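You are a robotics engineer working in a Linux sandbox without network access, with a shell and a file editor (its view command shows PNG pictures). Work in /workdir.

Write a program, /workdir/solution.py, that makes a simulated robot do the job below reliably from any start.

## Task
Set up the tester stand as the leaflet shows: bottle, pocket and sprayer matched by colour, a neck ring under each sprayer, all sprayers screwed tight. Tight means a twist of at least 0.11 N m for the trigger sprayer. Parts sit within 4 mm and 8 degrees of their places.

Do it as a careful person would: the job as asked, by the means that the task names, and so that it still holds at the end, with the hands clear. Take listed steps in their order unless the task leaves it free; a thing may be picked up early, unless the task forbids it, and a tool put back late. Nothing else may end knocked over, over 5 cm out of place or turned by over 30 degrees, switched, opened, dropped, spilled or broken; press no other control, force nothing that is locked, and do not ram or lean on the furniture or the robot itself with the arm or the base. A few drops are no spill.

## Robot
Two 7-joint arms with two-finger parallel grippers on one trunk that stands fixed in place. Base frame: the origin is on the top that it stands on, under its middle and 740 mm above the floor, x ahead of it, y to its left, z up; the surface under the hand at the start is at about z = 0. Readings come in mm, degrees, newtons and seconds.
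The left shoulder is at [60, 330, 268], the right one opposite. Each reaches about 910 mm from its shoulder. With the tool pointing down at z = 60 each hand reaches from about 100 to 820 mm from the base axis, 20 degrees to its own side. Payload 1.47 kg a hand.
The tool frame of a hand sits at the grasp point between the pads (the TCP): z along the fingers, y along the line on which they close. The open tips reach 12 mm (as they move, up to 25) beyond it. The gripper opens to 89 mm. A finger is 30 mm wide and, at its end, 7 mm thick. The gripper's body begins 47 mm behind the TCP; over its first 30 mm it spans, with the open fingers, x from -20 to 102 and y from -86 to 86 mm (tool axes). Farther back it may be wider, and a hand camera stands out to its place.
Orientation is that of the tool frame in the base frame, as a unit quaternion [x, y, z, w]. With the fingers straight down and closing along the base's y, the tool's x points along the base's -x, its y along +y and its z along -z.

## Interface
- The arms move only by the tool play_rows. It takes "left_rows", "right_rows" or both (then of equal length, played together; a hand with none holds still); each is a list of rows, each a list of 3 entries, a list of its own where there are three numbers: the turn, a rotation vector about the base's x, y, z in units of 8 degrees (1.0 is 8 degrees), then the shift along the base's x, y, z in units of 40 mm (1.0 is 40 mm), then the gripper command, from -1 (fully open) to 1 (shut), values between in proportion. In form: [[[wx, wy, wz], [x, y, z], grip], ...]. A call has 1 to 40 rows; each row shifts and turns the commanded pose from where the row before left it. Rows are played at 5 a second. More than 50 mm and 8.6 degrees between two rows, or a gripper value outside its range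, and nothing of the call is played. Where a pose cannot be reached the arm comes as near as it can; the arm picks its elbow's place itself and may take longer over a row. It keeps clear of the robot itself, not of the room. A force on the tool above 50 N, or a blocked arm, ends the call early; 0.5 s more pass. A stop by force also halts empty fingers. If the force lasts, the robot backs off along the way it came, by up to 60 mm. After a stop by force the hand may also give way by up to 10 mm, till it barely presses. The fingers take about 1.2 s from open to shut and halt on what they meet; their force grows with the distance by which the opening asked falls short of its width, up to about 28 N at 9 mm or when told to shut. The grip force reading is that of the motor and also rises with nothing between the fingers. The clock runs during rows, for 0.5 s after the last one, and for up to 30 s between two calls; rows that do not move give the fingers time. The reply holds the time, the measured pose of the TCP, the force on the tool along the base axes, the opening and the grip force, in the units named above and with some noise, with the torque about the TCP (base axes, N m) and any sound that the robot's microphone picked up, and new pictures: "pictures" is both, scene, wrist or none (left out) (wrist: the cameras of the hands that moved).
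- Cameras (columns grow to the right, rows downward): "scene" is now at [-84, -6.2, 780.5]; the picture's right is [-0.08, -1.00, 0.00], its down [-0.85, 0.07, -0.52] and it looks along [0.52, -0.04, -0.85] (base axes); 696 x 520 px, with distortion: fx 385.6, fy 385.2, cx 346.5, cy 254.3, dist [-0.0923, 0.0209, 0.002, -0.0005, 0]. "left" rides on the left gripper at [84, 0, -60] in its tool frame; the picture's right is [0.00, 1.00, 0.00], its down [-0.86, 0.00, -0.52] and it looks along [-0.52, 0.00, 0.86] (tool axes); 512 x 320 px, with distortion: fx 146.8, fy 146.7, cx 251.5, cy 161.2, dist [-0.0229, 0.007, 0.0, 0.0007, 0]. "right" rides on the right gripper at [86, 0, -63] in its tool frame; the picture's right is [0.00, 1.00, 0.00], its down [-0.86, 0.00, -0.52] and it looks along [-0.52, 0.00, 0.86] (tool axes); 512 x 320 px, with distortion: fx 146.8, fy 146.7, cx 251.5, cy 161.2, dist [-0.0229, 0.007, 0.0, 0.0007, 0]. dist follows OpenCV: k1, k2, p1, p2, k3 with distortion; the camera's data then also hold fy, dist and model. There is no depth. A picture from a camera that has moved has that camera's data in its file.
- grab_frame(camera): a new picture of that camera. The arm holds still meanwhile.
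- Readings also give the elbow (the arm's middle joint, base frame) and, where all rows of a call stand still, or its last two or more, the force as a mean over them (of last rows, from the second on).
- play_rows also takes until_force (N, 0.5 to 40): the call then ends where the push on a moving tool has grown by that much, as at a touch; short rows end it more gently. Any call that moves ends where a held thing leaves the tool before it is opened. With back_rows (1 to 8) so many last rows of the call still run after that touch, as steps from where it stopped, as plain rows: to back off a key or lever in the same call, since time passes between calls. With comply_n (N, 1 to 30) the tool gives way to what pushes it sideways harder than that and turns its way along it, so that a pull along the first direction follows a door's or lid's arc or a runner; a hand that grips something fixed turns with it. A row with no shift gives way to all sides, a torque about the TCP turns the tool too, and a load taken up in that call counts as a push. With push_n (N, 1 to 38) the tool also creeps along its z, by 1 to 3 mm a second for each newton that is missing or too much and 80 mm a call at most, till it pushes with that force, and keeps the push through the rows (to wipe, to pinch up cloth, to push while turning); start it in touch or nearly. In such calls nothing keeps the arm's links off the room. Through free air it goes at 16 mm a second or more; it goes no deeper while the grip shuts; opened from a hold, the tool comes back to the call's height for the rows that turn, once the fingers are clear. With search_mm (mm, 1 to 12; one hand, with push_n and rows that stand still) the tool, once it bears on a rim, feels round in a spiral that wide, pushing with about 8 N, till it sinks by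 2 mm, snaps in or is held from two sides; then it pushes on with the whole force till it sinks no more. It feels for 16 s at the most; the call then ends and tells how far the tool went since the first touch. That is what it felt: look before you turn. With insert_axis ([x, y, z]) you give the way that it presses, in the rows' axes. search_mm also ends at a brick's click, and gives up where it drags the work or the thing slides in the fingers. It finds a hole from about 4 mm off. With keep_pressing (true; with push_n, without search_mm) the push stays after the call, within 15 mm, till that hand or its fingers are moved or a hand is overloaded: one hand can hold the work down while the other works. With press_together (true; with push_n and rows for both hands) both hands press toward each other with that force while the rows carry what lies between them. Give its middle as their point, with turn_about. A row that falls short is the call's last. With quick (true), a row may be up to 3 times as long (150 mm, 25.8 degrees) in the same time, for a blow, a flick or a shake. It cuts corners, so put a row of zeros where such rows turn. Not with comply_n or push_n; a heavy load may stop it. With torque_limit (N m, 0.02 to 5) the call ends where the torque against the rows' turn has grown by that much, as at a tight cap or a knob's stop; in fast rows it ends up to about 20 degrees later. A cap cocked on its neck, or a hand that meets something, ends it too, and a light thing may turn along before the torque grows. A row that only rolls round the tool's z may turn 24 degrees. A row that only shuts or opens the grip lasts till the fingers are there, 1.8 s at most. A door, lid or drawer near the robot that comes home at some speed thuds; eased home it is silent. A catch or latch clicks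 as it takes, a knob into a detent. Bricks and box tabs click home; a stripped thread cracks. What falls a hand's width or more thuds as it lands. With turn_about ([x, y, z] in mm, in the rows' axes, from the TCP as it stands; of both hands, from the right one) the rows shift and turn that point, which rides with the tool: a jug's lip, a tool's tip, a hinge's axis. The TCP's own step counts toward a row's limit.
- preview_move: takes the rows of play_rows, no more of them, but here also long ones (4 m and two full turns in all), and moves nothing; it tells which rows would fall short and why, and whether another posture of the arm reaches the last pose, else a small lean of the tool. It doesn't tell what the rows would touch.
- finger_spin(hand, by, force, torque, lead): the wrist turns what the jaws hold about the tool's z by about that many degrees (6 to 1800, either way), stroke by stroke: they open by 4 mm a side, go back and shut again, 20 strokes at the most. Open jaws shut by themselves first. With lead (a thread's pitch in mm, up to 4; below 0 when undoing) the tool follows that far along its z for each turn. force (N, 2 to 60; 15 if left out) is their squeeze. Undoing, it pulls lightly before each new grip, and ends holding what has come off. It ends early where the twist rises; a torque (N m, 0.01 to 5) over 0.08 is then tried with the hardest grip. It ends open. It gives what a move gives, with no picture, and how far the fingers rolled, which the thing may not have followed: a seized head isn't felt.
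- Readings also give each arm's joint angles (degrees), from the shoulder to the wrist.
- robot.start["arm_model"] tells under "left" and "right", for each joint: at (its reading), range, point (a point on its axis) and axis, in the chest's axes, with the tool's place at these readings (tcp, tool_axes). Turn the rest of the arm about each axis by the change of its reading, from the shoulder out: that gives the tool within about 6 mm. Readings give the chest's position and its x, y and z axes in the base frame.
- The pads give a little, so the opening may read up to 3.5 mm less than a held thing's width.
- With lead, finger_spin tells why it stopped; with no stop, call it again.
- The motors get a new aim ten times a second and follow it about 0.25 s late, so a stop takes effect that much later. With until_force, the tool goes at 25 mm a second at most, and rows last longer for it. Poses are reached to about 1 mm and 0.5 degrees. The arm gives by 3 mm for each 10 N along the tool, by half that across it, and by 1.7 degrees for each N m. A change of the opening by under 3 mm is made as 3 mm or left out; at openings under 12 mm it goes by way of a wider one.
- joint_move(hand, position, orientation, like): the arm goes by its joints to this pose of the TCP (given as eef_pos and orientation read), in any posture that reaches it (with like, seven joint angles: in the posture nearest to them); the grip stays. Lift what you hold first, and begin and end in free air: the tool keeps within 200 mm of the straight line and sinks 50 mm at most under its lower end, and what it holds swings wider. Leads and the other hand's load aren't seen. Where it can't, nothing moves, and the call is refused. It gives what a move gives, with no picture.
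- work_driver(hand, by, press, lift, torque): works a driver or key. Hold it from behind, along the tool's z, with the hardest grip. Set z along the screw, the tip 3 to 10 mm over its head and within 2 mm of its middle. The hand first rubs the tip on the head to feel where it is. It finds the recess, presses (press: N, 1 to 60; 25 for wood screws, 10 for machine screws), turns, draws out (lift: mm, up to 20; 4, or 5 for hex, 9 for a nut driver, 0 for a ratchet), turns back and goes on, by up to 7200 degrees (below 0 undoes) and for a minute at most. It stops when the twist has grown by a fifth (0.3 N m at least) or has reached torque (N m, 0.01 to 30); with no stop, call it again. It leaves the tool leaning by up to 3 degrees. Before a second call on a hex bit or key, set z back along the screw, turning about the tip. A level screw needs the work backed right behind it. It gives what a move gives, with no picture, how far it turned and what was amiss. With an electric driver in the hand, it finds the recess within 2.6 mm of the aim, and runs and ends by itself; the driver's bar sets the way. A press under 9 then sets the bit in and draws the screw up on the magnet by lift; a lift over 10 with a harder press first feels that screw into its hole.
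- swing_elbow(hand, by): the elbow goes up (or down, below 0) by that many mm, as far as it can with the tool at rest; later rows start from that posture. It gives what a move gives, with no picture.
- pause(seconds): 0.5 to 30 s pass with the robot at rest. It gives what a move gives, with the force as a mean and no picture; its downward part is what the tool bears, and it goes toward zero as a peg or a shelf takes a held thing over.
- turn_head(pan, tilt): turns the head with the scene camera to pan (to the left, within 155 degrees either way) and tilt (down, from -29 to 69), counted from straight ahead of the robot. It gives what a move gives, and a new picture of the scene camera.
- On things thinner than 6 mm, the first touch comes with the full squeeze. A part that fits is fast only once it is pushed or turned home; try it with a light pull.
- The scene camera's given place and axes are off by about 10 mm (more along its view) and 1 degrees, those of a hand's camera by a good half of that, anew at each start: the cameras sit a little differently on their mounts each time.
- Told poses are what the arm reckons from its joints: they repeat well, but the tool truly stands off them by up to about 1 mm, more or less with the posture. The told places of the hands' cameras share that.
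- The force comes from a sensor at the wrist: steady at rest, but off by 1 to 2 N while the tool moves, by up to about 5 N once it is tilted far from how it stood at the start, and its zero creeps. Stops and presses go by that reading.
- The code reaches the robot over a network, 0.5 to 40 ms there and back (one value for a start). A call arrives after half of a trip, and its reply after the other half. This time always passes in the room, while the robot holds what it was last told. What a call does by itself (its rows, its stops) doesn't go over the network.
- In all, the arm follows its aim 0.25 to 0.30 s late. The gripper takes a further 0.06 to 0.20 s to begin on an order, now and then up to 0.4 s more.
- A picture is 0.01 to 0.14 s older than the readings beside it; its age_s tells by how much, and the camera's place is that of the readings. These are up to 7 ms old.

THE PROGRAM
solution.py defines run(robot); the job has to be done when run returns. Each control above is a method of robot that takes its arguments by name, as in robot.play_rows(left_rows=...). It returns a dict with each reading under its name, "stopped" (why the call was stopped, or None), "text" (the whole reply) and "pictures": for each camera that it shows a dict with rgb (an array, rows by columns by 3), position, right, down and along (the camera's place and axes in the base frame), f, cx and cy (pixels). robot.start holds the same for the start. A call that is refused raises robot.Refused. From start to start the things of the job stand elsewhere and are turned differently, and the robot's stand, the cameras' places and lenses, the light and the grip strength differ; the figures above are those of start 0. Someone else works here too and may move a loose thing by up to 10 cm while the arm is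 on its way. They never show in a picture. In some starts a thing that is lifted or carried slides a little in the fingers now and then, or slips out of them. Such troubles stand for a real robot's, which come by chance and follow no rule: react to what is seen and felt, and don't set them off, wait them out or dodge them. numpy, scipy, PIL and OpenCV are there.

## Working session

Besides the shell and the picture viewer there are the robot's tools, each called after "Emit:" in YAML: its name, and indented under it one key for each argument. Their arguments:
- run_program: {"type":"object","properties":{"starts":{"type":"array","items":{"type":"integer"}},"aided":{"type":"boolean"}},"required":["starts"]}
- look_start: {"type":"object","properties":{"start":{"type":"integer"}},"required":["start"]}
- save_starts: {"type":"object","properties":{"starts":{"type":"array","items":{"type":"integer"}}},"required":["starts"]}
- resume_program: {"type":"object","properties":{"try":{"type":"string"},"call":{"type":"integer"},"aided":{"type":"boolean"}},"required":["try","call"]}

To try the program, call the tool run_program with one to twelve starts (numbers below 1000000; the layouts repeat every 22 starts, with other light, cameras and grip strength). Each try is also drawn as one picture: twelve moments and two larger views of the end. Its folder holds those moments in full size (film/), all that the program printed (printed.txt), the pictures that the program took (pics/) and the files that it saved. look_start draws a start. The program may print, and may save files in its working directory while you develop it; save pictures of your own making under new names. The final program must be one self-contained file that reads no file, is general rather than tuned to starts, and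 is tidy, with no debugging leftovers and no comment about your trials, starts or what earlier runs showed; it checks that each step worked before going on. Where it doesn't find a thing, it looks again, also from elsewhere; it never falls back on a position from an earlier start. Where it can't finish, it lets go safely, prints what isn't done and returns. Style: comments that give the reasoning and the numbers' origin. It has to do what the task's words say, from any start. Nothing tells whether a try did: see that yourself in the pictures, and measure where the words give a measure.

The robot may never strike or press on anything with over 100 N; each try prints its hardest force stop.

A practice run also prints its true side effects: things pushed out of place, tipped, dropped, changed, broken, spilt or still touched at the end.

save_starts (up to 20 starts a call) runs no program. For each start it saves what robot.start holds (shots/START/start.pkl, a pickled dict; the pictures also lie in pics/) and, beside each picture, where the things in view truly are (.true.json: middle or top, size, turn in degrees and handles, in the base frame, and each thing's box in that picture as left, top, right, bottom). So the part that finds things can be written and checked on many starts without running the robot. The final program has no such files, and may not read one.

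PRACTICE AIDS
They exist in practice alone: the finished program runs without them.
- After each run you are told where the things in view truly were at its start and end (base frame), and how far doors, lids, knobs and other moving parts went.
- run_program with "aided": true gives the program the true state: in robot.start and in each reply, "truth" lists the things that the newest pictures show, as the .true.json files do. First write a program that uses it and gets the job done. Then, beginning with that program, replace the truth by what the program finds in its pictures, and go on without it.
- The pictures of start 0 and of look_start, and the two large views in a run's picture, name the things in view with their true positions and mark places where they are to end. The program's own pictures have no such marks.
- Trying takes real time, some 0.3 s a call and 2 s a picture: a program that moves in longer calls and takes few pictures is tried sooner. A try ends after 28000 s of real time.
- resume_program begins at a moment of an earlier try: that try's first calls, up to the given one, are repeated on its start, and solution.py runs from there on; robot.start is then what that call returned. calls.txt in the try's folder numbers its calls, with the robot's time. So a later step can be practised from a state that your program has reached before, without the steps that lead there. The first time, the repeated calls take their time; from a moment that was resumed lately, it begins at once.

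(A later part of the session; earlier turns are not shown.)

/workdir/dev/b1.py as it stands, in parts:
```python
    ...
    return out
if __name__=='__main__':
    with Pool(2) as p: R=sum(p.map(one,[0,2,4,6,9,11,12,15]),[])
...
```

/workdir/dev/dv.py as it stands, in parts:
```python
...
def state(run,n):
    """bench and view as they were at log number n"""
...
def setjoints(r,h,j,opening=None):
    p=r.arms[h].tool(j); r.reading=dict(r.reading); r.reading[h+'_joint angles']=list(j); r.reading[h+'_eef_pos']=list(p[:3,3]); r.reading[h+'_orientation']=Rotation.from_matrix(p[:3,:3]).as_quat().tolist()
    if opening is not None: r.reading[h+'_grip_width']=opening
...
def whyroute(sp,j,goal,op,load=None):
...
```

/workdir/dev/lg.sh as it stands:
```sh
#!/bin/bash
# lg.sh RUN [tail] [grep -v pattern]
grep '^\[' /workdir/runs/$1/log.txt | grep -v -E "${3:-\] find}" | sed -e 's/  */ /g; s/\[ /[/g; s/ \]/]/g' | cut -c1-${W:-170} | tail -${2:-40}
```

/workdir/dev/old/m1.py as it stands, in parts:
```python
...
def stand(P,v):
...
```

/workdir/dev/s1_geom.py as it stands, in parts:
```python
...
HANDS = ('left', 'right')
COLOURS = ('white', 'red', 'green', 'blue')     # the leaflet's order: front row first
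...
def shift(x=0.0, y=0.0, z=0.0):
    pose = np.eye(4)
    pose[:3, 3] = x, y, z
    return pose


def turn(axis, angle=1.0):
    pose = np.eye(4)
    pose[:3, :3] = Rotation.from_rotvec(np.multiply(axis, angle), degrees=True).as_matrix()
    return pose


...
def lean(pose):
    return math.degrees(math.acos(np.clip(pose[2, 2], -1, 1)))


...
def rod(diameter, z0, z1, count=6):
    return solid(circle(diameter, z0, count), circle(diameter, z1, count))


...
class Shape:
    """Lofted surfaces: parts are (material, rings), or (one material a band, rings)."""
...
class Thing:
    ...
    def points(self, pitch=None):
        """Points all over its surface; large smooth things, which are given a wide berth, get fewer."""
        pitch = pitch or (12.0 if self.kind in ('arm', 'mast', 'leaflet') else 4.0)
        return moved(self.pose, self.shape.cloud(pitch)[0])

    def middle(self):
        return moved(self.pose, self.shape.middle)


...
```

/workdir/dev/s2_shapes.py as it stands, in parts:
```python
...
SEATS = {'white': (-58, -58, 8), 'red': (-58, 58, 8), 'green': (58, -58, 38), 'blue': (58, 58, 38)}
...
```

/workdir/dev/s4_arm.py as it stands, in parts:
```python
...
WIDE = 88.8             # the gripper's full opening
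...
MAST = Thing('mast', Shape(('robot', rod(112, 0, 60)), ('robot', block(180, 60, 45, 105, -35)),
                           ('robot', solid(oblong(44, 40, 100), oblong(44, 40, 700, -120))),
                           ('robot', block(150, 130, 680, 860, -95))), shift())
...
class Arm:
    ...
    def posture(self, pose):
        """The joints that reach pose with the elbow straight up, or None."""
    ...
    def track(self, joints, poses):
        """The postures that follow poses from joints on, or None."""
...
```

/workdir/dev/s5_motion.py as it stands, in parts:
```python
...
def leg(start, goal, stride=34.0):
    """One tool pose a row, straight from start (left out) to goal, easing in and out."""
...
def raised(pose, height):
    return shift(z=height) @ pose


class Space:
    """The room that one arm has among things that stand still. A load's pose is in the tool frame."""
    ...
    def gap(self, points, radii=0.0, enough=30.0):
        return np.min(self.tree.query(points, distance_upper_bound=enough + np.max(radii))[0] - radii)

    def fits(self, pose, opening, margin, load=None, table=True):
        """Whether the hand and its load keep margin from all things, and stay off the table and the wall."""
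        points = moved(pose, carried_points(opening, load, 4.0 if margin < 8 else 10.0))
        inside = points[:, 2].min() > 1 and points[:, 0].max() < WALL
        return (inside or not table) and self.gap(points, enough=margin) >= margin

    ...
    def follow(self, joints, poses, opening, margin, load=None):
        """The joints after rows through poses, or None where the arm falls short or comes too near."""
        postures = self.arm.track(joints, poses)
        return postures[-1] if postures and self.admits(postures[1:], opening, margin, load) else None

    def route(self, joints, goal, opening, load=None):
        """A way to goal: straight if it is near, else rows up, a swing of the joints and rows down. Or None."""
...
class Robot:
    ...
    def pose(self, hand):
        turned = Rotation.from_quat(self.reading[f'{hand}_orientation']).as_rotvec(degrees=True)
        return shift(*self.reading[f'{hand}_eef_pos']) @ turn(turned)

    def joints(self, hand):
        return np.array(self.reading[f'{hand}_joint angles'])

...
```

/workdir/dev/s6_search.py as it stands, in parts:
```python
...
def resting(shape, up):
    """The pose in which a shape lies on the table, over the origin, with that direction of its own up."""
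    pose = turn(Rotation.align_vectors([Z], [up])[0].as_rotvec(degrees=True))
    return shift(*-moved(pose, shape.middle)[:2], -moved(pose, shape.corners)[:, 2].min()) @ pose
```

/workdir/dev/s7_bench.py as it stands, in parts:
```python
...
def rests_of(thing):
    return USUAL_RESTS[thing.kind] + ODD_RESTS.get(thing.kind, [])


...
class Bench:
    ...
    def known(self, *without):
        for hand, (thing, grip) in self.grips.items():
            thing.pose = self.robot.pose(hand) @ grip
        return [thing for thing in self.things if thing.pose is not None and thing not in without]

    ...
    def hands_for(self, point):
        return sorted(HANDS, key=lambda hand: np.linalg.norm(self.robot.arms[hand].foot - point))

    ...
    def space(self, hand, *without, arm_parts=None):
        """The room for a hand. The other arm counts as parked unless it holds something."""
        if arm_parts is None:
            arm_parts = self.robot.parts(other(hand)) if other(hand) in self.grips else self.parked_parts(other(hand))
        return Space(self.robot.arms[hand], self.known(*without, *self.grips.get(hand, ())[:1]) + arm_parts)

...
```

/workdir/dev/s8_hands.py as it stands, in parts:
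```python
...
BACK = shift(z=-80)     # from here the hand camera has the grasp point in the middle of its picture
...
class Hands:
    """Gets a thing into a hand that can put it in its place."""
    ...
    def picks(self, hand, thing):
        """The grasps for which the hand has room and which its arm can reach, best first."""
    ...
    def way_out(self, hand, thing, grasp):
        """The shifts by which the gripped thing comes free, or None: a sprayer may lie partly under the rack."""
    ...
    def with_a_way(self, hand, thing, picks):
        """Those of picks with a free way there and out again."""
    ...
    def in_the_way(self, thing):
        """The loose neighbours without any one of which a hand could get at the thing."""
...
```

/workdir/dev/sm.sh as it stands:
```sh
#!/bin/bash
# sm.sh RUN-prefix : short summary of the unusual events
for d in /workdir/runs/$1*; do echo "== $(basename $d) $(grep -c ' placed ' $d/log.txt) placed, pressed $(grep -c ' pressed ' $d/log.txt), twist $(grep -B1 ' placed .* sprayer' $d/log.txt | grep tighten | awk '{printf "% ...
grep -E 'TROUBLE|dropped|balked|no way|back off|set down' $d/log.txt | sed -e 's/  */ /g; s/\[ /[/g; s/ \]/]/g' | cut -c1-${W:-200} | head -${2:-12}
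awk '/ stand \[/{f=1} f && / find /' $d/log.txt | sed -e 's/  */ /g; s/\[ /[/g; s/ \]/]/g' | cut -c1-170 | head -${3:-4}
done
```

Emit:
resume_program:
  try: "024_start3"
  call: 330
  aided: true

```text
start 3: the program ran to its end; ended at 1953 s after 841 calls; force stops 0; side effects: none; picture: runs/026_start3/film.png
truly, at the start (base frame, mm): spray bottle middle [302.0, 161.0, 80.0], turned 113.0 degrees; neck ring middle [338.0, -193.0, 9.0], turned -120.0 degrees; spray bottle middle [415.0, 324.0, 80.0], turned 88.0 degrees; neck ring middle [247.0, -269.0, 9.0], turned 94.0 degrees; spray bottle middle [443.0, 159.0, 80.0], turned 76.0 degrees; neck ring middle [170.0, -417.0, 9.0], turned -95.0 degrees; spray bottle middle [286.0, 277.0, 80.0], turned -68.0 degrees; neck ring middle [268.0, -458.0, 9.0], turned -64.0 degrees; square post middle [229.0, -108.0, 8.0], turned -81.0 degrees; tester sign middle [196.0, 289.0, 45.0], turned 66.0 degrees; trigger sprayer middle [422.0, -380.0, 96.0], turned -90.0 degrees; trigger sprayer middle [422.0, -260.0, 96.0], turned -90.0 degrees; trigger sprayer middle [405.0, -477.0, 18.0], turned -130.0 degrees; trigger sprayer middle [422.0, -320.0, 96.0], turned -90.0 degrees; leaflet middle [677.0, 302.0, 133.0], turned -90.0 degrees
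truly, at the end (base frame, mm): spray bottle middle [458.0, 8.0, 118.0], turned 87.0 degrees; neck ring middle [341.0, -108.0, 143.0], turned 35.0 degrees; spray bottle middle [458.0, -108.0, 118.0], turned 87.0 degrees; neck ring middle [457.0, 8.0, 173.0], turned 95.0 degrees; spray bottle middle [342.0, 8.0, 88.0], turned 87.0 degrees; neck ring middle [343.0, 9.0, 143.0], turned -21.0 degrees; spray bottle middle [342.0, -108.0, 88.0], turned -93.0 degrees; neck ring middle [458.0, -110.0, 173.0], turned 23.0 degrees; square post middle [400.0, -50.0, 133.0], turned -90.0 degrees; tester sign middle [399.0, -50.0, 283.0], turned 90.0 degrees; trigger sprayer middle [450.0, 9.0, 158.0], turned -92.0 degrees; trigger sprayer middle [450.0, -109.0, 158.0], turned -90.0 degrees; trigger sprayer middle [334.0, 8.0, 128.0], turned -87.0 degrees; trigger sprayer middle [334.0, -108.0, 128.0], turned -89.0 degrees
```

```bash
cd /workdir/dev; ./sm.sh 026 8 3; W=150 ./lg.sh 026_start3 400 | grep -E 'pick|set down|way out|hand over' | head -20; python build.py
```

```text
== 026_start3 7 placed, pressed 19, twist 1076/0.18 1074/0.16 1077/0.17 1078/0.17  [ 74 1542s] 
[38 57s] set down green sprayer [430.4 -441.4 122.5] lean 0
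[45 326s] set down red sprayer [153. 88.4 16.3] lean 92
[46 366s] TROUBLE the red sprayer tight on its bottle - the red sprayer did not come free t 900.90
[47 369s] dropped [229.1 87.5 90.5] [([422.0, -380.0, 96.0], 0), ([423.0, -442.0, 96.0], 0), ([189.0, 76.0, 18.0], 94), ([334.0, -108.0, 128.0], 0)]
[51 409s] TROUBLE the red sprayer tight on its bottle - the left hand did not get hold of the red sprayer t 952.30
[71 1425s] TROUBLE the sign on the post - the sign does not go in t 1835.70
[37 28s] pick green sprayer right [429.6 -261.2 176.3] tilt 0 48 0.00
[38 57s] set down green sprayer [430.4 -441.4 122.5] lean 0
[38 71s] pick ring right [336.4 -198.9 31.2] tilt 28 61.50 1.87
[41 108s] pick white sprayer right [430.9 -321.1 176.3] tilt 0 48 0.00
[44 299s] pick red sprayer right [362.1 -529. 22.9] tilt 2 88.80 6.44
[45 316s] way out [-55. 0. 0.]
[45 326s] set down red sprayer [153. 88.4 16.3] lean 92
[45 344s] pick red sprayer left [231.1 88. 34.3] tilt 18 26.20 2.41
[50 391s] pick red sprayer left [260.4 81.3 39.9] tilt 15 26.20 2.83
[52 418s] pick red sprayer left [215.9 83.6 36.3] tilt 15 26.20 1.97
[53 430s] pick red sprayer left [271.1 113.7 35.9] tilt 15 26.20 1.97
[54 446s] hand over red sprayer [350. 49.4 205.4]
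[57 676s] pick green sprayer right [430.5 -442.2 176.4] tilt 0 48 0.00
[62 956s] pick blue sprayer right [430.8 -381.7 176.3] tilt 0 48 0.00
[65 1181s] pick post right [227.8 -101.2 32.] tilt 25 38 1.67
[66 1202s] hand over post [260. 47.5 228.7]
[69 1273s] pick sign left [200.7 298.6 83.4] tilt 55 26.60 3.67
2103 lines
```

Emit:
run_program:
  starts: [9,11,12,13]
  aided: true

```text
start 9: the program ran to its end; ended at 1525 s after 851 calls; force stops 0; side effects: none; picture: runs/027_start9/film.png
truly, at the start (base frame, mm): spray bottle middle [182.0, 412.0, 80.0], turned 139.0 degrees; neck ring middle [340.0, 106.0, 9.0], turned 67.0 degrees; spray bottle middle [375.0, 664.0, 80.0], turned 123.0 degrees; neck ring middle [235.0, 68.0, 9.0], turned -79.0 degrees; spray bottle middle [371.0, 462.0, 80.0], turned 63.0 degrees; neck ring middle [267.0, -82.0, 9.0], turned 157.0 degrees; spray bottle middle [268.0, 472.0, 80.0], turned -97.0 degrees; neck ring middle [214.0, -163.0, 9.0], turned -52.0 degrees; square post middle [268.0, 269.0, 8.0], turned -93.0 degrees; tester sign middle [152.0, 573.0, 45.0], turned -3.0 degrees; trigger sprayer middle [507.0, -72.0, 18.0], turned -103.0 degrees; trigger sprayer middle [422.0, 40.0, 96.0], turned -90.0 degrees; trigger sprayer middle [388.0, -209.0, 18.0], turned -15.0 degrees; trigger sprayer middle [422.0, -20.0, 96.0], turned -90.0 degrees; leaflet middle [651.0, 572.0, 133.0], turned -99.0 degrees
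truly, at the end (base frame, mm): spray bottle middle [458.0, 308.0, 118.0], turned 87.0 degrees; neck ring middle [458.0, 308.0, 173.0], turned -164.0 degrees; spray bottle middle [458.0, 191.0, 118.0], turned 87.0 degrees; neck ring middle [457.0, 191.0, 173.0], turned -38.0 degrees; spray bottle middle [342.0, 308.0, 88.0], turned 87.0 degrees; neck ring middle [343.0, 307.0, 143.0], turned -74.0 degrees; spray bottle middle [342.0, 192.0, 88.0], turned -93.0 degrees; neck ring middle [343.0, 191.0, 143.0], turned 31.0 degrees; square post middle [400.0, 250.0, 133.0], turned -90.0 degrees; tester sign middle [400.0, 251.0, 283.0], turned -90.0 degrees; trigger sprayer middle [450.0, 308.0, 158.0], turned -90.0 degrees; trigger sprayer middle [450.0, 192.0, 158.0], turned -92.0 degrees; trigger sprayer middle [334.0, 308.0, 128.0], turned -90.0 degrees; trigger sprayer middle [334.0, 191.0, 128.0], turned -87.0 degrees

start 11: the program ran to its end; ended at 480 s after 272 calls; force stops 0; side effects: none; picture: runs/027_start11/film.png
truly, at the start (base frame, mm): spray bottle middle [209.0, 53.0, 80.0], turned -132.0 degrees; neck ring middle [184.0, -300.0, 9.0], turned 159.0 degrees; spray bottle middle [252.0, 314.0, 80.0], turned -92.0 degrees; neck ring middle [208.0, -397.0, 9.0], turned -81.0 degrees; spray bottle middle [314.0, 91.0, 80.0], turned -62.0 degrees; neck ring middle [228.0, -473.0, 9.0], turned 104.0 degrees; spray bottle middle [160.0, 219.0, 80.0], turned -118.0 degrees; neck ring middle [86.0, -455.0, 9.0], turned 6.0 degrees; square post middle [104.0, -116.0, 8.0], turned -92.0 degrees; tester sign middle [80.0, 159.0, 45.0], turned 74.0 degrees; trigger sprayer middle [322.0, -430.0, 96.0], turned -90.0 degrees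; trigger sprayer middle [415.0, -279.0, 15.0], turned -53.0 degrees; trigger sprayer middle [409.0, -554.0, 18.0], turned -153.0 degrees; trigger sprayer middle [435.0, -364.0, 18.0], turned -124.0 degrees
truly, at the end (base frame, mm): spray bottle middle [358.0, -43.0, 118.0], turned -89.0 degrees; neck ring middle [357.0, -43.0, 173.0], turned 172.0 degrees; spray bottle middle [358.0, -158.0, 118.0], turned -92.0 degrees; neck ring middle [358.0, -159.0, 173.0], turned 45.0 degrees; spray bottle middle [242.0, -42.0, 88.0], turned -91.0 degrees; neck ring middle [241.0, -43.0, 143.0], turned -91.0 degrees; spray bottle middle [242.0, -158.0, 88.0], turned -87.0 degrees; neck ring middle [41.0, -414.0, 18.0], turned -29.0 degrees; square post middle [104.0, -116.0, 8.0], turned -92.0 degrees; tester sign middle [80.0, 159.0, 45.0], turned 74.0 degrees; trigger sprayer middle [322.0, -430.0, 96.0], turned -90.0 degrees; trigger sprayer middle [415.0, -279.0, 15.0], turned -53.0 degrees; trigger sprayer middle [409.0, -554.0, 18.0], turned -153.0 degrees; trigger sprayer middle [435.0, -364.0, 18.0], turned -124.0 degrees
Stopped: no hand can get at the ring. Not done: a ring on the white bottle; the white sprayer tight on its bottle; the red sprayer tight on its bottle; the green sprayer tight on its bottle; the blue sprayer tight on its bottle; the post in its socket; the sign on the post.

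start 12: the program ran to its end; ended at 1381 s after 794 calls; force stops 0; side effects: none; picture: runs/027_start12/film.png
truly, at the start (base frame, mm): neck ring middle [316.0, 60.0, 9.0], turned 159.0 degrees; spray bottle middle [450.0, 720.0, 80.0], turned -26.0 degrees; neck ring middle [241.0, -54.0, 9.0], turned 146.0 degrees; spray bottle middle [480.0, 453.0, 80.0], turned -33.0 degrees; neck ring middle [323.0, -121.0, 9.0], turned -129.0 degrees; spray bottle middle [263.0, 477.0, 80.0], turned -172.0 degrees; neck ring middle [104.0, -164.0, 9.0], turned 72.0 degrees; square post middle [249.0, 170.0, 8.0], turned -99.0 degrees; tester sign middle [107.0, 651.0, 45.0], turned -1.0 degrees; trigger sprayer middle [422.0, -80.0, 96.0], turned -90.0 degrees; trigger sprayer middle [422.0, 40.0, 96.0], turned -90.0 degrees; trigger sprayer middle [426.0, -183.0, 18.0], turned -41.0 degrees; trigger sprayer middle [422.0, -20.0, 96.0], turned -90.0 degrees; leaflet middle [674.0, 662.0, 133.0], turned -87.0 degrees
truly, at the end (base frame, mm): spray bottle middle [458.0, 308.0, 118.0], turned 87.0 degrees; neck ring middle [459.0, 308.0, 173.0], turned -143.0 degrees; spray bottle middle [458.0, 192.0, 118.0], turned -93.0 degrees; neck ring middle [459.0, 191.0, 173.0], turned -132.0 degrees; spray bottle middle [342.0, 308.0, 88.0], turned -93.0 degrees; neck ring middle [342.0, 308.0, 143.0], turned -75.0 degrees; spray bottle middle [342.0, 192.0, 88.0], turned 87.0 degrees; neck ring middle [341.0, 192.0, 143.0], turned 111.0 degrees; square post middle [400.0, 250.0, 133.0], turned -180.0 degrees; tester sign middle [400.0, 250.0, 283.0], turned -90.0 degrees; trigger sprayer middle [450.0, 307.0, 158.0], turned -87.0 degrees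; trigger sprayer middle [450.0, 192.0, 158.0], turned -90.0 degrees; trigger sprayer middle [334.0, 307.0, 128.0], turned -85.0 degrees; trigger sprayer middle [334.0, 192.0, 128.0], turned -90.0 degrees

start 13: the program ran to its end; ended at 1410 s after 823 calls; force stops 0; side effects: none; picture: runs/027_start13/film.png
truly, at the start (base frame, mm): spray bottle middle [386.0, 101.0, 80.0], turned -154.0 degrees; neck ring middle [179.0, -192.0, 9.0], turned 87.0 degrees; spray bottle middle [491.0, 324.0, 80.0], turned -44.0 degrees; neck ring middle [299.0, -310.0, 9.0], turned -142.0 degrees; spray bottle middle [492.0, 183.0, 80.0], turned -76.0 degrees; neck ring middle [264.0, -406.0, 9.0], turned 108.0 degrees; spray bottle middle [306.0, 243.0, 80.0], turned -140.0 degrees; neck ring middle [391.0, -607.0, 9.0], turned 93.0 degrees; square post middle [274.0, 36.0, 8.0], turned -100.0 degrees; tester sign middle [161.0, 12.0, 45.0], turned 107.0 degrees; trigger sprayer middle [422.0, -380.0, 96.0], turned -90.0 degrees; trigger sprayer middle [422.0, -260.0, 96.0], turned -90.0 degrees; trigger sprayer middle [422.0, -440.0, 96.0], turned -90.0 degrees; trigger sprayer middle [422.0, -320.0, 96.0], turned -90.0 degrees
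truly, at the end (base frame, mm): spray bottle middle [458.0, 8.0, 118.0], turned -93.0 degrees; neck ring middle [457.0, 8.0, 173.0], turned 80.0 degrees; spray bottle middle [458.0, -108.0, 118.0], turned -93.0 degrees; neck ring middle [459.0, -108.0, 173.0], turned 172.0 degrees; spray bottle middle [342.0, 8.0, 88.0], turned -93.0 degrees; neck ring middle [341.0, 9.0, 143.0], turned -160.0 degrees; spray bottle middle [342.0, -108.0, 88.0], turned -93.0 degrees; neck ring middle [342.0, -108.0, 143.0], turned 177.0 degrees; square post middle [400.0, -50.0, 133.0], turned 0.0 degrees; tester sign middle [400.0, -50.0, 283.0], turned 90.0 degrees; trigger sprayer middle [450.0, 8.0, 158.0], turned -88.0 degrees; trigger sprayer middle [450.0, -108.0, 158.0], turned -87.0 degrees; trigger sprayer middle [334.0, 8.0, 128.0], turned -88.0 degrees; trigger sprayer middle [334.0, -108.0, 128.0], turned -92.0 degrees
```

```bash
cd /workdir/dev; ./sm.sh 027 5 3; W=190 ./lg.sh 027_start11 400 'xxxx' | awk '/pick ring/{c++} c>=4' | head -24
```

```text
== 027_start11 7 placed, pressed 0, twist  [ 48  741s] 
[38 673s] TROUBLE a ring on the white bottle - the right hand was stopped (right hand): the held thing left the tool; the commanded pose is now the measured one t 427.50
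[39 678s] dropped [175.5 -447.1 251.3] [([357.0, -43.0, 173.0], 0), ([358.0, -159.0, 173.0], 0), ([241.0, -43.0, 143.0], 0), ([41.0, -414.0, 18.0], 100)]
[42 694s] TROUBLE a ring on the white bottle - no hand can get at the ring t 441.70
[43 704s] TROUBLE a ring on the white bottle - no hand can get at the ring t 448.50
[44 710s] TROUBLE a ring on the white bottle - no hand can get at the ring t 453.10
[42 692s] find ring [40.5 -413.7 17.9] lean 101 [0.76 0.45 0.55 0.61 0.59 0.45 0.49 0.58 0.56 0.38 0.09 0.] off [-0.5 0.3 -0.1]
== 027_start12 14 placed, pressed 5, twist 1076/0.18 1071/0.16 1076/0.16 1073/0.16  [ 61 1964s] 
== 027_start13 14 placed, pressed 8, twist 1078/0.17 1073/0.17 1074/0.16 1074/0.16  [ 70 2010s] 
[18 280s] find ring [-15.1 -344.4 18.3] lean 100 [0.07 0.03 0.04 0.02 0.03 0. 0. 0.04 0.07 0.03] off [-194.1 -152.4 9.3]
[21 298s] find ring [389.9 -607. 9.] lean 0 [0.49 0.71 0.51 0.53 0.53 0.53 0.49 0.48 0.49 0.5] off [-1.1 0. -0.]
== 027_start9 14 placed, pressed 4, twist 1074/0.16 1076/0.17 1078/0.17 1076/0.16  [ 72 2118s] 
[60 1957s] set down post [260. 0. 8.] lean 90
[60 1981s] no way left [129.7 724.6 425.7]
[60 1981s] back off left [-53.1 -11. 44.2] 29118.79
[61 2011s] TROUBLE the post in its socket - the right hand was stopped (right hand): the held thing left the tool; the commanded pose is now the measured one t 1377.80
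[62 2014s] dropped [237.2 -39.2 266.3] [([242.0, -37.0, 8.0], 90)]
[65 2026s] find post [241.9 -37.5 8.] lean 90 [0.65 0.42 0.32 0.39 0.39 0.26 0.36 0.34 0.24 0.39 0.13] off [-0.1 -0.5 -0.]
[37 648s] pick ring right [85.4 -461.1 31.2] tilt 28 61.50 1.87
[38 658s] see ring [1.66 0.93 -0.] 0.74 off [0.1 0.3 0.]
[38 665s] gripped ring 37.60 [-0.7 -0.2 -0.2] [-0.13 1.38 -0.78]
[38 673s] TROUBLE a ring on the white bottle - the right hand was stopped (right hand): the held thing left the tool; the commanded pose is now the measured one t 427.50
[39 678s] dropped [175.5 -447.1 251.3] [([357.0, -43.0, 173.0], 0), ([358.0, -159.0, 173.0], 0), ([241.0, -43.0, 143.0], 0), ([41.0, -414.0, 18.0], 100)]
[42 692s] find ring [40.5 -413.7 17.9] lean 101 [0.76 0.45 0.55 0.61 0.59 0.45 0.49 0.58 0.56 0.38 0.09 0.] off [-0.5 0.3 -0.1]
[42 694s] TROUBLE a ring on the white bottle - no hand can get at the ring t 441.70
[43 704s] TROUBLE a ring on the white bottle - no hand can get at the ring t 448.50
[44 710s] TROUBLE a ring on the white bottle - no hand can get at the ring t 453.10
[45 718s] TROUBLE a ring on the white bottle - no hand can get at the ring t 457.70
[46 726s] TROUBLE a ring on the white bottle - no hand can get at the ring t 462.50
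[47 733s] TROUBLE a ring on the white bottle - no hand can get at the ring t 467.30
[48 741s] TROUBLE a ring on the white bottle - no hand can get at the ring t 472.00
```

```bash
cd /workdir/dev; W=170 ./lg.sh 026_start3 400 | awk '/pick sign/{c++} c>=1' | grep -v lowered | head -30; echo; W=170 ./lg.sh 026_start3 400 'xxxx' | awk '/\[4[5-9] /||/\[5[0-4] /' | grep -v -E 'stroke|tighten|lowered' | head -24
```

```text
[69 1273s] pick sign left [200.7 298.6 83.4] tilt 55 26.60 3.67
[70 1280s] see sign [0.69 1.11 -0.] 0.76 off [1.4 1.3 -0.5]
[70 1287s] gripped sign 4.90 [-2.4 0.7 0.1] [-0.22 -0.03 0.33]
[71 1299s] held sign [1.12 0.17 -0.79] [0.06 0.48 -0.14] 0.67 1 off [0.7 2.3 2.5] off [1. 3.2 2.]
[71 1299s] line up post [0.36 -0.01 -0.02] 0.65 miss 1.78 off [0.1 -0.5 -0.]
[71 1314s] pressed [1. -0.4 22.1] [-0.4 0.6 7.7] [0.04 0.1 -0.02] side [-9.1 7.6 0.] -0.02 0
[71 1331s] pressed [0.6 -0.1 21.9] [-0.4 0.4 7.6] [0.04 0.1 -0.01] side [-9.3 12. 0.] -0.00 0
[71 1347s] pressed [0.7 0.6 21.8] [-0.2 0.6 7.3] [-0.03 0.06 0.] side [-6.5 -0.5 0.] 0.01 0
[71 1364s] pressed [0.5 0.1 21.8] [-0.3 0.5 7.6] [0.04 0.07 -0.02] side [-6.3 10.7 0.] -0.01 0
[71 1381s] pressed [0.6 0.3 21.6] [-0.1 0.5 7.4] [0.02 -0.07 0.02] side [10.1 7.7 0.] 0.01 0
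[71 1398s] pressed [0.5 0.6 21.6] [-0.1 -0.1 6.8] [-0.05 -0.08 0.02] side [12.3 3.9 0.] 0.02 0
[71 1415s] pressed [0.1 -0.1 16.4] [-0.21 0.04 -0.1] [-0.02 -0.02 0.03] side [35.4 -15.9 0.] 0.04 0
[71 1425s] TROUBLE the sign on the post - the sign does not go in t 1835.70
[73 1432s] held sign [0.59 0.19 -0.1] [0.08 0.12 -0.07] 0.71 1 off [0.7 2.8 1.5] off [1. 3.1 1.]
[73 1432s] line up post [0.44 -0.13 0.02] 0.65 miss 1.32 off [0.2 -0.6 0.]
[73 1447s] pressed [0. 0.3 21.6] [-0.4 0.4 7.9] [0.05 0.11 -0.02] side [-11.2 12.6 0.] -0.02 0
[73 1463s] pressed [1.3 0.1 21.3] [-0.3 0.3 8.7] [-0.03 0.14 -0.05] side [-14.6 4.1 0.] -0.04 0
[73 1478s] pressed [0.7 0.5 21.4] [-0.4 0.5 9.] [0.03 0.1 -0.02] side [-8.1 8.2 0.] -0.01 0
[73 1495s] pressed [0.7 -0.1 21.3] [-0.2 0.6 7.4] [-0.01 0.04 0.01] side [-3.3 2.2 0.] 0.02 0
[73 1511s] pressed [1.2 0.8 21.1] [-0.1 0.5 7.3] [0.04 -0.08 -0.] side [9.7 9.1 0.] -0.01 0
[73 1527s] pressed [0.3 0.8 20.9] [-0.2 0.3 7.1] [-0.02 -0.09 0.05] side [14.2 3.7 0.] 0.04 0
[74 1542s] placed sign [1.12 0.82 -0.12] [-0.16 0.1 0.81] 0.78 off [1.7 0.2 -0.6] t 1942.20

[45 309s] see red sprayer [-1.78 1.08 -0.16] 0.73 off [1.3 -0.5 -0.3]
[45 315s] gripped red sprayer 78.30 [-0.1 0.2 0.8] [0.08 0.97 0.07]
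[45 316s] way out [-55. 0. 0.]
[45 326s] set down red sprayer [153. 88.4 16.3] lean 92
[45 344s] pick red sprayer left [231.1 88. 34.3] tilt 18 26.20 2.41
[46 358s] see red sprayer [-1.54 -0.54 -0.08] 0.70 off [-0.2 -1.1 -1.6]
[46 363s] gripped red sprayer 4.30 [-0.2 -1.3 -0.3] [0.38 -0.5 0.46]
[46 366s] TROUBLE the red sprayer tight on its bottle - the red sprayer did not come free t 900.90
[47 369s] dropped [229.1 87.5 90.5] [([422.0, -380.0, 96.0], 0), ([423.0, -442.0, 96.0], 0), ([189.0, 76.0, 18.0], 94), ([334.0, -108.0, 128.0], 0)]
[50 381s] find red sprayer [444.8 -261.9 95.5] lean 0 [0. 0. 0. 0. 0. 0. 0.32 0.35] off [22.8 118.1 -0.5]
[50 384s] find red sprayer [189.6 74.5 17.8] lean 95 [0.77 0.77 0.77 0.77 0.77 0.61 0.71 0.65 0.61 0.61 0.02] off [0.6 -1.5 -0.2]
[50 391s] pick red sprayer left [260.4 81.3 39.9] tilt 15 26.20 2.83
[51 403s] see red sprayer [-1.82 1.46 0.04] 0.75 off [-1.3 -0.1 -0.2]
[51 407s] gripped red sprayer 0.00 [-0.4 -1.3 -0.4] [-0.33 0.24 0.23]
[51 409s] TROUBLE the red sprayer tight on its bottle - the left hand did not get hold of the red sprayer t 952.30
[52 418s] pick red sprayer left [215.9 83.6 36.3] tilt 15 26.20 1.97
[53 423s] see red sprayer [-2.2 4.5 0.] 0.00 off [-57.5 -27.6 -0.1]
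[53 423s] find red sprayer [422.1 -441.4 95.5] lean 0 [0. 0. 0. 0. 0. 0. 0. 0.] off [-0.9 0.6 -0.5]
[53 424s] find red sprayer [242.4 108.5 17.5] lean 95 [0.79 0.58 0.57 0.36 0.29 0.] off [-0.6 0.5 -0.5]
[53 430s] pick red sprayer left [271.1 113.7 35.9] tilt 15 26.20 1.97
[54 436s] see red sprayer [-0.31 -0.34 0.02] 0.75 off [-0.9 0.1 -0.5]
[54 440s] gripped red sprayer 4.30 [-0.4 -1.2 -0.5] [0.85 0.27 -0.65]
[54 446s] hand over red sprayer [350. 49.4 205.4]
```

```bash
cd /workdir/dev; export OMP_NUM_THREADS=1; cat > mc.py <<'E'
# how often can a thing that lies somewhere on the table be got at?
from dv import *
import sys
def first(st):
    run=sorted(d.split('/')[-1] for d in glob.glob(f'/workdir/runs/0*_start{st}') if glob.glob(d+'/snap000*') and glob.glob(d+'/snap*_pick*') and int(d.split('/')[-1][:3])>=17)[-1]
    n=int(sorted(glob.glob(f'/workdir/runs/{run}/snap*_pick*'))[0].split('snap')[1][:3])+1
    r,b,v=state(run,n)
    for h in HANDS: setjoints(r,h,r.arms[h].parked,WIDE)
    return r,b
def stage(b,k):
    S=b.stand.pose
    def put(x,p): x.pose=p; b.fixed.add(x)
    for i,c in enumerate(COLOURS):
        if k>i: put(b.bottles[c],S@shift(*SEATS[c]))
        if k>4+i: put(b.rings[i],S@shift(*SEATS[c])@shift(z=126))
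        if k>8+i: put(b.sprayers[c],S@shift(*SEATS[c])@shift(z=147))
    if k>12: put(b.post,S@shift(z=133))
    return (list(b.bottles.values())+b.rings+list(b.sprayers.values())+[b.post,b.sign])[k]
def case(kind,seed,starts=(0,3,4,5,7,8,9,10,11,12,13)):
    g=np.random.default_rng(seed); st=starts[seed%len(starts)]; r,b=first(st)
    k={'bottle':g.integers(4),'ring':4+g.integers(4),'sprayer':8+g.integers(4),'post':12,'sign':13}[kind]
    x=stage(b,k); home=x.middle(); sp=Space(None,b.known(x)+[MAST]+[Thing('f',Shape(('robot',rod(128,0,200))),shift(*a.foot)) for a in r.arms.values()])
    while True:
        f=g.uniform(); p=home*f+b.stand.pose[:3,3]*(1-f)+g.normal(size=3)*(110 if kind=='ring' else 60); p[2]=0
        R=rests_of(x); up=R[g.integers(len(R))][0]
        if kind=='post': up=X
        q=turn(Z,g.uniform(0,360))@resting(x.shape,up); q=shift(*(p-x.put(q).middle()*(1,1,0)))@q
        if sp.gap(x.put(q).points())>3 and -40<p[0]<640 and abs(p[1])<800 and np.abs(p-b.stand.pose[:3,3])[:2].max()>90: break
    x.pose=q
    return r,b,Hands(b),x,st
if __name__=='__main__':
    kind=sys.argv[1]; bad=0; T=time.time()
    for seed in range(int(sys.argv[2]),int(sys.argv[3])):
        r,b,H,x,st=case(kind,seed)
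        ok=any(any(H.with_a_way(h,x,H.picks(h,x))) for h in b.hands_for(x.middle()))
        if not ok:
            N=H.in_the_way(x); bad+=not N
            near=min([(cdist(t.points(),x.points()).min(),t.name) for t in b.known(x)+[MAST]]+[(np.linalg.norm((a.foot-x.middle())[:2])-84,'foot') for a in r.arms.values()])
            print(kind,seed,'st',st,x.middle(),'lean %.0f'%lean(x.pose),'near %.0f %s'%near,'picks',[len(H.picks(h,x)) for h in HANDS],'freed' if N else 'STUCK',flush=True)
    print(kind,'stuck',bad,'time %.0f'%(time.time()-T))
E
grep -n '^TABLE\|^def resting' -A3 s?_*.py | head -20
(timeout 550 python mc.py ring 0 110 > /tmp/a.txt 2>&1) & (timeout 550 python mc.py bottle 0 60 > /tmp/b.txt 2>&1); wait; cat /tmp/a.txt /tmp/b.txt | sed -e 's/  */ /g' | cut -c1-150
```

```text
s6_search.py:6:TABLE = ((-100, 720), (-800, 850))      # where things may be: from and to, in x and in y
s6_search.py-7-
s6_search.py-8-
s6_search.py-9-def likeness(image, material):
--
s6_search.py:103:def resting(shape, up):
s6_search.py-104-    """The pose in which a shape lies on the table, over the origin, with that direction of its own up."""
s6_search.py-105-    pose = turn(Rotation.align_vectors([Z], [up])[0].as_rotvec(degrees=True))
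s6_search.py-106-    return shift(*-moved(pose, shape.middle)[:2], -moved(pose, shape.corners)[:, 2].min()) @ pose
ring 1 st 3 [ 242.8 -308.1 18.4] lean 100 near 56 post picks [4, 0] STUCK
ring 2 st 4 [217.1 279.5 9. ] lean 180 near 13 post picks [0, 3] freed
ring 8 st 11 [ 210.3 -239.6 9. ] lean 180 near 6 stand picks [0, 6] STUCK
ring 14 st 5 [ -20.5 -246.3 18.4] lean 100 near 32 foot picks [0, 0] STUCK
ring 16 st 8 [499.9 116.3 18.4] lean 100 near 32 stand picks [0, 0] STUCK
ring 19 st 11 [ 462.7 -193.9 18.4] lean 100 near 10 green sprayer picks [0, 0] STUCK
ring 20 st 12 [133.3 52.5 18.4] lean 100 near 68 mast picks [0, 4] STUCK
ring 21 st 13 [ 578.3 -450.4 18.4] lean 100 near 109 rack picks [0, 6] STUCK
ring 27 st 8 [ 324. -261. 18.4] lean 100 near 51 rack picks [0, 0] STUCK
ring 30 st 11 [ 75.4 -211.6 9. ] lean 0 near 5 post picks [0, 6] freed
ring 39 st 9 [281.6 96. 18.4] lean 100 near 29 post picks [0, 0] STUCK
ring 40 st 10 [ 228.9 -111.3 18.4] lean 100 near 32 stand picks [4, 4] STUCK
ring 41 st 11 [ 20.5 -458.1 18.4] lean 100 near 50 foot picks [0, 0] STUCK
ring 44 st 0 [ 292.5 -212.5 18.4] lean 100 near 21 green sprayer picks [0, 0] freed
ring 45 st 3 [ 391.9 -380.1 18.4] lean 100 near 17 blue sprayer picks [0, 0] STUCK
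ring 52 st 11 [ 251.4 -258.3 18.4] lean 100 near 22 stand picks [0, 0] STUCK
ring 54 st 13 [ 574.5 -117.7 18.4] lean 100 near 56 stand picks [0, 0] STUCK
ring 71 st 8 [ 388.8 -299.4 18.4] lean 100 near 36 white sprayer picks [0, 0] STUCK
ring 74 st 11 [ 128.9 -435.7 18.4] lean 100 near 42 foot picks [0, 3] STUCK
ring 77 st 0 [208.5 -74.3 18.4] lean 100 near 14 post picks [0, 0] freed
ring 85 st 11 [ 144.3 -203.5 18.4] lean 100 near 10 post picks [0, 0] STUCK
ring 95 st 10 [ 364.8 -263.5 9. ] lean 0 near 6 blue sprayer picks [0, 0] STUCK
ring 97 st 12 [251.3 -82.5 18.4] lean 100 near 101 red sprayer picks [6, 6] STUCK
ring 99 st 0 [ 413.3 -410.1 18.4] lean 100 near 22 red sprayer picks [0, 0] STUCK
ring 100 st 3 [ 393.7 -262.3 18.4] lean 100 near 8 rack picks [0, 0] STUCK
ring 101 st 4 [ 427.4 -223.8 18.4] lean 100 near 13 red sprayer picks [0, 0] freed
ring 104 st 8 [ 337. -289.3 18.4] lean 100 near 57 rack picks [0, 0] STUCK
ring 107 st 11 [ 458.7 -453. 18.4] lean 100 near 21 white sprayer picks [0, 0] STUCK
ring 108 st 12 [234. 275.9 18.4] lean 100 near 7 post picks [0, 0] STUCK
ring stuck 24 time 288
bottle 20 st 12 [133.8 412.8 21.5] lean 90 near 27 foot picks [0, 0] STUCK
bottle stuck 1 time 61
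```

```bash
cd /workdir/dev; export OMP_NUM_THREADS=1; cat >> mc.py <<'E'
def explain(kind,seed,n=4):
    r,b,H,x,st=case(kind,seed)
    for h in HANDS:
        for p in H.picks(h,x)[:n]:
            tool=x.pose@p.grasp.pose; itself=Space(r.arms[h],[x]); arm=r.arms[h]
            wo=H.way_out(h,x,p.grasp); way=b.space(h).route(r.joints(h),tool@BACK,p.opening)
            print(seed,h,'tilt %.0f'%(180-lean(tool)),p.opening,'itself',itself.fits(tool,p.opening,1.5),'out',wo and len(wo),'route',bool(way),way and b.space(h,x).follow(way.joints,leg(tool@BACK,tool),p.opening,3) is not None,arm.posture(tool),arm.posture(tool@BACK))
E
python - <<'E' | sed -e 's/  */ /g'
from mc import *
for s in (1,21,97,8,74,20): explain('ring',s,2)
E
```

```text
1 left tilt 22 62.7 itself True out None route False None [ 77.4 40.6 0. 98.2 -32.8 28.3 69.9] [ 80.1 28.9 0. 104. -28.6 34.3 67.3]
1 left tilt 22 62.7 itself True out None route False None [ 77.4 40.6 0. 98.2 -32.8 28.3 -110.1] [ 80.1 28.9 0. 104. -28.6 34.3 -112.7]
21 right tilt 22 62.7 itself True out 3 route False None [-17.1 21.7 0. 132.9 -49.6 5.2 59.2] [-12.7 5. 0. 141.8 -26.3 12.8 39.5]
21 right tilt 22 52.7 itself True out 3 route False None [-17.1 21.7 0. 132.9 -49.6 5.2 59.2] [-12.7 5. 0. 141.8 -26.3 12.8 39.5]
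97 left tilt 35 62.7 itself True out None route False None [ 49.7 29. 0. 115. 35.9 60. 36.7] [ 44.4 25.3 0. 108.3 30.7 70.7 39.7]
97 left tilt 22 62.7 itself True out 3 route False None [ 55.2 23. 0. 122.2 28.4 47.5 45.4] [ 51. 16.4 0. 117.5 23.3 58.9 48.6]
97 right tilt 35 62.7 itself True out None route False None [ 40. 18.9 0. 130.2 17.6 64. 15.5] [ 36.8 16.9 0. 119.5 14.4 76.8 17.3]
97 right tilt 22 62.7 itself True out 3 route False None [ 43.9 9.4 0. 141.4 15.3 49.4 19.8] [ 40.9 3.3 0. 133.6 11.9 63.4 21.7]
8 right tilt 35 62.7 itself True out 1 route False None [ -2. -16.4 0. 175.1 41.7 48.6 24.9] [-15.9 -27.6 0. 168.1 26.8 67.5 30. ]
8 right tilt 35 52.7 itself True out 1 route False None [ -2. -16.4 0. 175.1 41.7 48.6 24.9] [-15.9 -27.6 0. 168.1 26.8 67.5 30. ]
74 right tilt 35 62.7 itself True out None route False None [-27.1 -11.2 0. 169.9 -19.7 54.9 -12.2] [-21. -17.5 0. 159.9 -13.5 71.4 -14.2]
74 right tilt 35 52.7 itself True out None route False None [-27.1 -11.2 0. 169.9 -19.7 54.9 -12.2] [-21. -17.5 0. 159.9 -13.5 71.4 -14.2]
20 right tilt 35 62.7 itself True out None route False None [ 87.2 31.4 0. 109.4 -12.8 73. -14. ] [ 89.2 32. 0. 96. -11.1 85.9 -15.3]
20 right tilt 22 62.7 itself True out 1 route False None [ 84.6 21.6 0. 122.8 -10.7 56.6 -16.5] [ 86.4 17.8 0. 113.9 -8.8 69.4 -17.6]
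```

```bash
cd /workdir/dev; export OMP_NUM_THREADS=1; python - <<'E' | sed -e 's/  */ /g' | cut -c1-170
from mc import *
for s,h in ((21,'right'),(97,'right'),(20,'right')):
    r,b,H,x,st=case('ring',s); p=H.picks(h,x)[0]; tool=x.pose@p.grasp.pose
    whyroute(b.space(h),r.joints(h),tool@BACK,p.opening)
    arm=r.arms[h]; sp=b.space(h,x); j=arm.posture(raised(tool,10)); why(sp,arm.track(j,leg(raised(tool,10),raised(tool,140),15)),p.grasp.width,3,None,'out')
E
```

```text
goal [ 535.9 -428.3 105.5] [-12.7 5. 0. 141.8 -26.3 12.8 39.5] False
 h 209 [-10.1 -8.1 0. 136.9 -13. 30.4 27.5] True True
 down 6/7 [-11.7 5. -0.9 141.8 -25.8 12.8 39.1] column 149 arm inf (ball 9) hand 1.7 at [ 458. -393.6 166. ] zmin 81 xmax 615
 h 249 [ -9.6 -11.3 0. 133.1 -11.1 37.4 25.6] True True
 down 7/8 [-11.9 5. -0.7 141.8 -25.8 12.8 39.1] column 149 arm inf (ball 9) hand 1.7 at [ 458. -393.6 166. ] zmin 81 xmax 615
 h 289 [ -9.3 -13.5 0. 128.5 -9.9 44.1 24.1] True True
 down 8/9 [-12. 5. -0.6 141.8 -25.8 12.8 39.1] column 149 arm inf (ball 9) hand 1.7 at [ 458. -393.6 166. ] zmin 81 xmax 615
 h 329 [ -9. -14.8 0. 123.1 -9. 50.7 23. ] True True
 down 9/10 [-12. 5. -0.6 141.8 -25.8 12.8 39.1] column 149 arm inf (ball 9) hand 1.7 at [ 458. -393.6 166. ] zmin 81 xmax 614
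 h 379 [ -8.8 -15. 0. 115.2 -8.2 58.8 21.8] True True
 down 11/12 [-11.9 5. -0.7 141.8 -25.8 12.8 39.1] column 149 arm inf (ball 9) hand 1.7 at [ 458. -393.6 166. ] zmin 81 xmax 615
 out 0/12 [-16.4 19.9 0. 133.9 -44.2 6. 54.3] column 167 arm 10 (ball 28) hand 12.5 at [ 457.5 -428.2 166. ] zmin 14 xmax 641
goal [315.9 -68.8 95.4] [ 36.8 16.9 0. 119.5 14.4 76.8 17.3] False
 h 210 [ 36.2 7.5 0. 111.7 13.7 93.6 21. ] True False
 down 1/7 [ 36.2 8.1 0. 112.7 13.7 92.1 20.7] column 208 arm inf (ball 9) hand 1.6 at [418.6 -33. 176.5] zmin 176 xmax 448
 swing 39/40 [ 36.2 7.5 0. 111.7 13.7 93.6 21. ] column 210 arm inf (ball 9) hand 8.9 at [418.6 -29.4 176.5] zmin 185 xmax 448
 h 250 [ 36. 5.7 0. 107.3 13.8 99.6 22.3] True True
 down 3/8 [ 36.2 8.8 0.1 113.7 13.8 90.3 20.3] column 206 arm inf (ball 9) hand 0.8 at [429.7 -33.1 176.5] zmin 163 xmax 448
 h 290 [ 35.7 4.7 0. 102. 14. 105.8 23.6] True True
 down 4/9 [ 36.1 8.6 0.2 113.3 13.7 91. 20.4] column 207 arm inf (ball 9) hand 1.5 at [426. -25.9 176.5] zmin 168 xmax 448
 h 330 [ 35.5 4.6 0. 95.8 14.4 112.1 25. ] True True
 down 5/10 [ 36. 8.3 0.3 113. 13.7 91.5 20.6] column 207 arm inf (ball 9) hand 1.1 at [414.9 -29.4 176.5] zmin 171 xmax 448
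 h 380 [ 35.1 5.8 0. 86.1 15.3 120.3 27. ] True True
 down 7/12 [ 35.9 8.7 0.4 113.5 13.7 90.6 20.4] column 207 arm inf (ball 9) hand 0.9 at [418.6 -29.4 176.5] zmin 166 xmax 448
 out 0/12 [ 39.9 17.5 0. 130.2 17.3 65.4 16. ] column 175 arm -20 (ball 28) hand 9.9 at [399.2 -78.5 138.7] zmin 13 xmax 403
goal [112.2 115.1 95.4] [ 89.2 32. 0. 96. -11.1 85.9 -15.3] True
 h 210 [ 89.6 24.9 0. 87.6 -11.1 101.2 -17.9] True False
 down 0/7 [ 89.6 24.9 0. 87.6 -11.1 101.2 -17.9] column 244 arm -47 (ball 25) hand 4.7 at [ 80.5 244.2 304.8] zmin 185 xmax 181
 swing 54/58 [ 80.7 22.9 0. 88.1 -10.5 100.9 -17. ] column 243 arm -11 (ball 26) hand 18.2 at [139.4 243. 278.5] zmin 196 xmax 251
 h 250 [ 89.8 23.9 0. 82.6 -11.3 107.1 -19. ] True False
 down 0/8 [ 89.8 23.9 0. 82.6 -11.3 107.1 -19. ] column 249 arm -48 (ball 26) hand 1.9 at [ 78.7 239.7 323.5] zmin 225 xmax 181
 swing 53/58 [ 77.9 21.3 0. 83.6 -10.5 106.3 -17.7] column 248 arm -1 (ball 26) hand 31.4 at [157.2 253.3 278.5] zmin 237 xmax 273
 h 290 [ 89.9 23.8 0. 76.2 -11.7 113.5 -20.2] True False
 down 0/9 [ 89.9 23.8 0. 76.2 -11.7 113.5 -20.2] column 255 arm -49 (ball 26) hand 2.2 at [ 78.7 239.7 353.6] zmin 265 xmax 181
 swing 53/58 [ 78. 21.3 0. 77.7 -10.9 112.2 -18.8] column 254 arm -8 (ball 26) hand 31.0 at [151.5 249.4 313.5] zmin 275 xmax 273
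 h 330 [ 90.1 24.9 0. 68. -12.3 120.4 -21.6] True False
 down 0/10 [ 90.1 24.9 0. 68. -12.3 120.4 -21.6] column 261 arm -49 (ball 26) hand 1.7 at [ 62.5 228.5 408.2] zmin 305 xmax 181
 swing 52/58 [ 75.2 21.6 0. 70.6 -11.2 118.2 -19.7] column 259 arm 5 (ball 26) hand 52.6 at [159.9 254.3 353.6] zmin 314 xmax 295
 h 380 [ 90.5 28.9 0. 53.6 -13.8 130.7 -24.1] True False
 down 0/12 [ 90.5 28.9 0. 53.6 -13.8 130.7 -24.1] column 267 arm -48 (ball 26) hand 0.6 at [ 61.8 233.2 399.7] zmin 355 xmax 181
 swing 52/58 [ 75.5 25.3 0. 57.4 -12.6 127.6 -22. ] column 266 arm 5 (ball 26) hand 67.3 at [159.9 254.3 353.6] zmin 360 xmax 296
 out 0/12 [ 87.2 30.3 0. 109.3 -12.7 74.2 -14.3] column 214 arm -10 (ball 26) hand 31.6 at [55. 30. 65.] zmin 13 xmax 187
```

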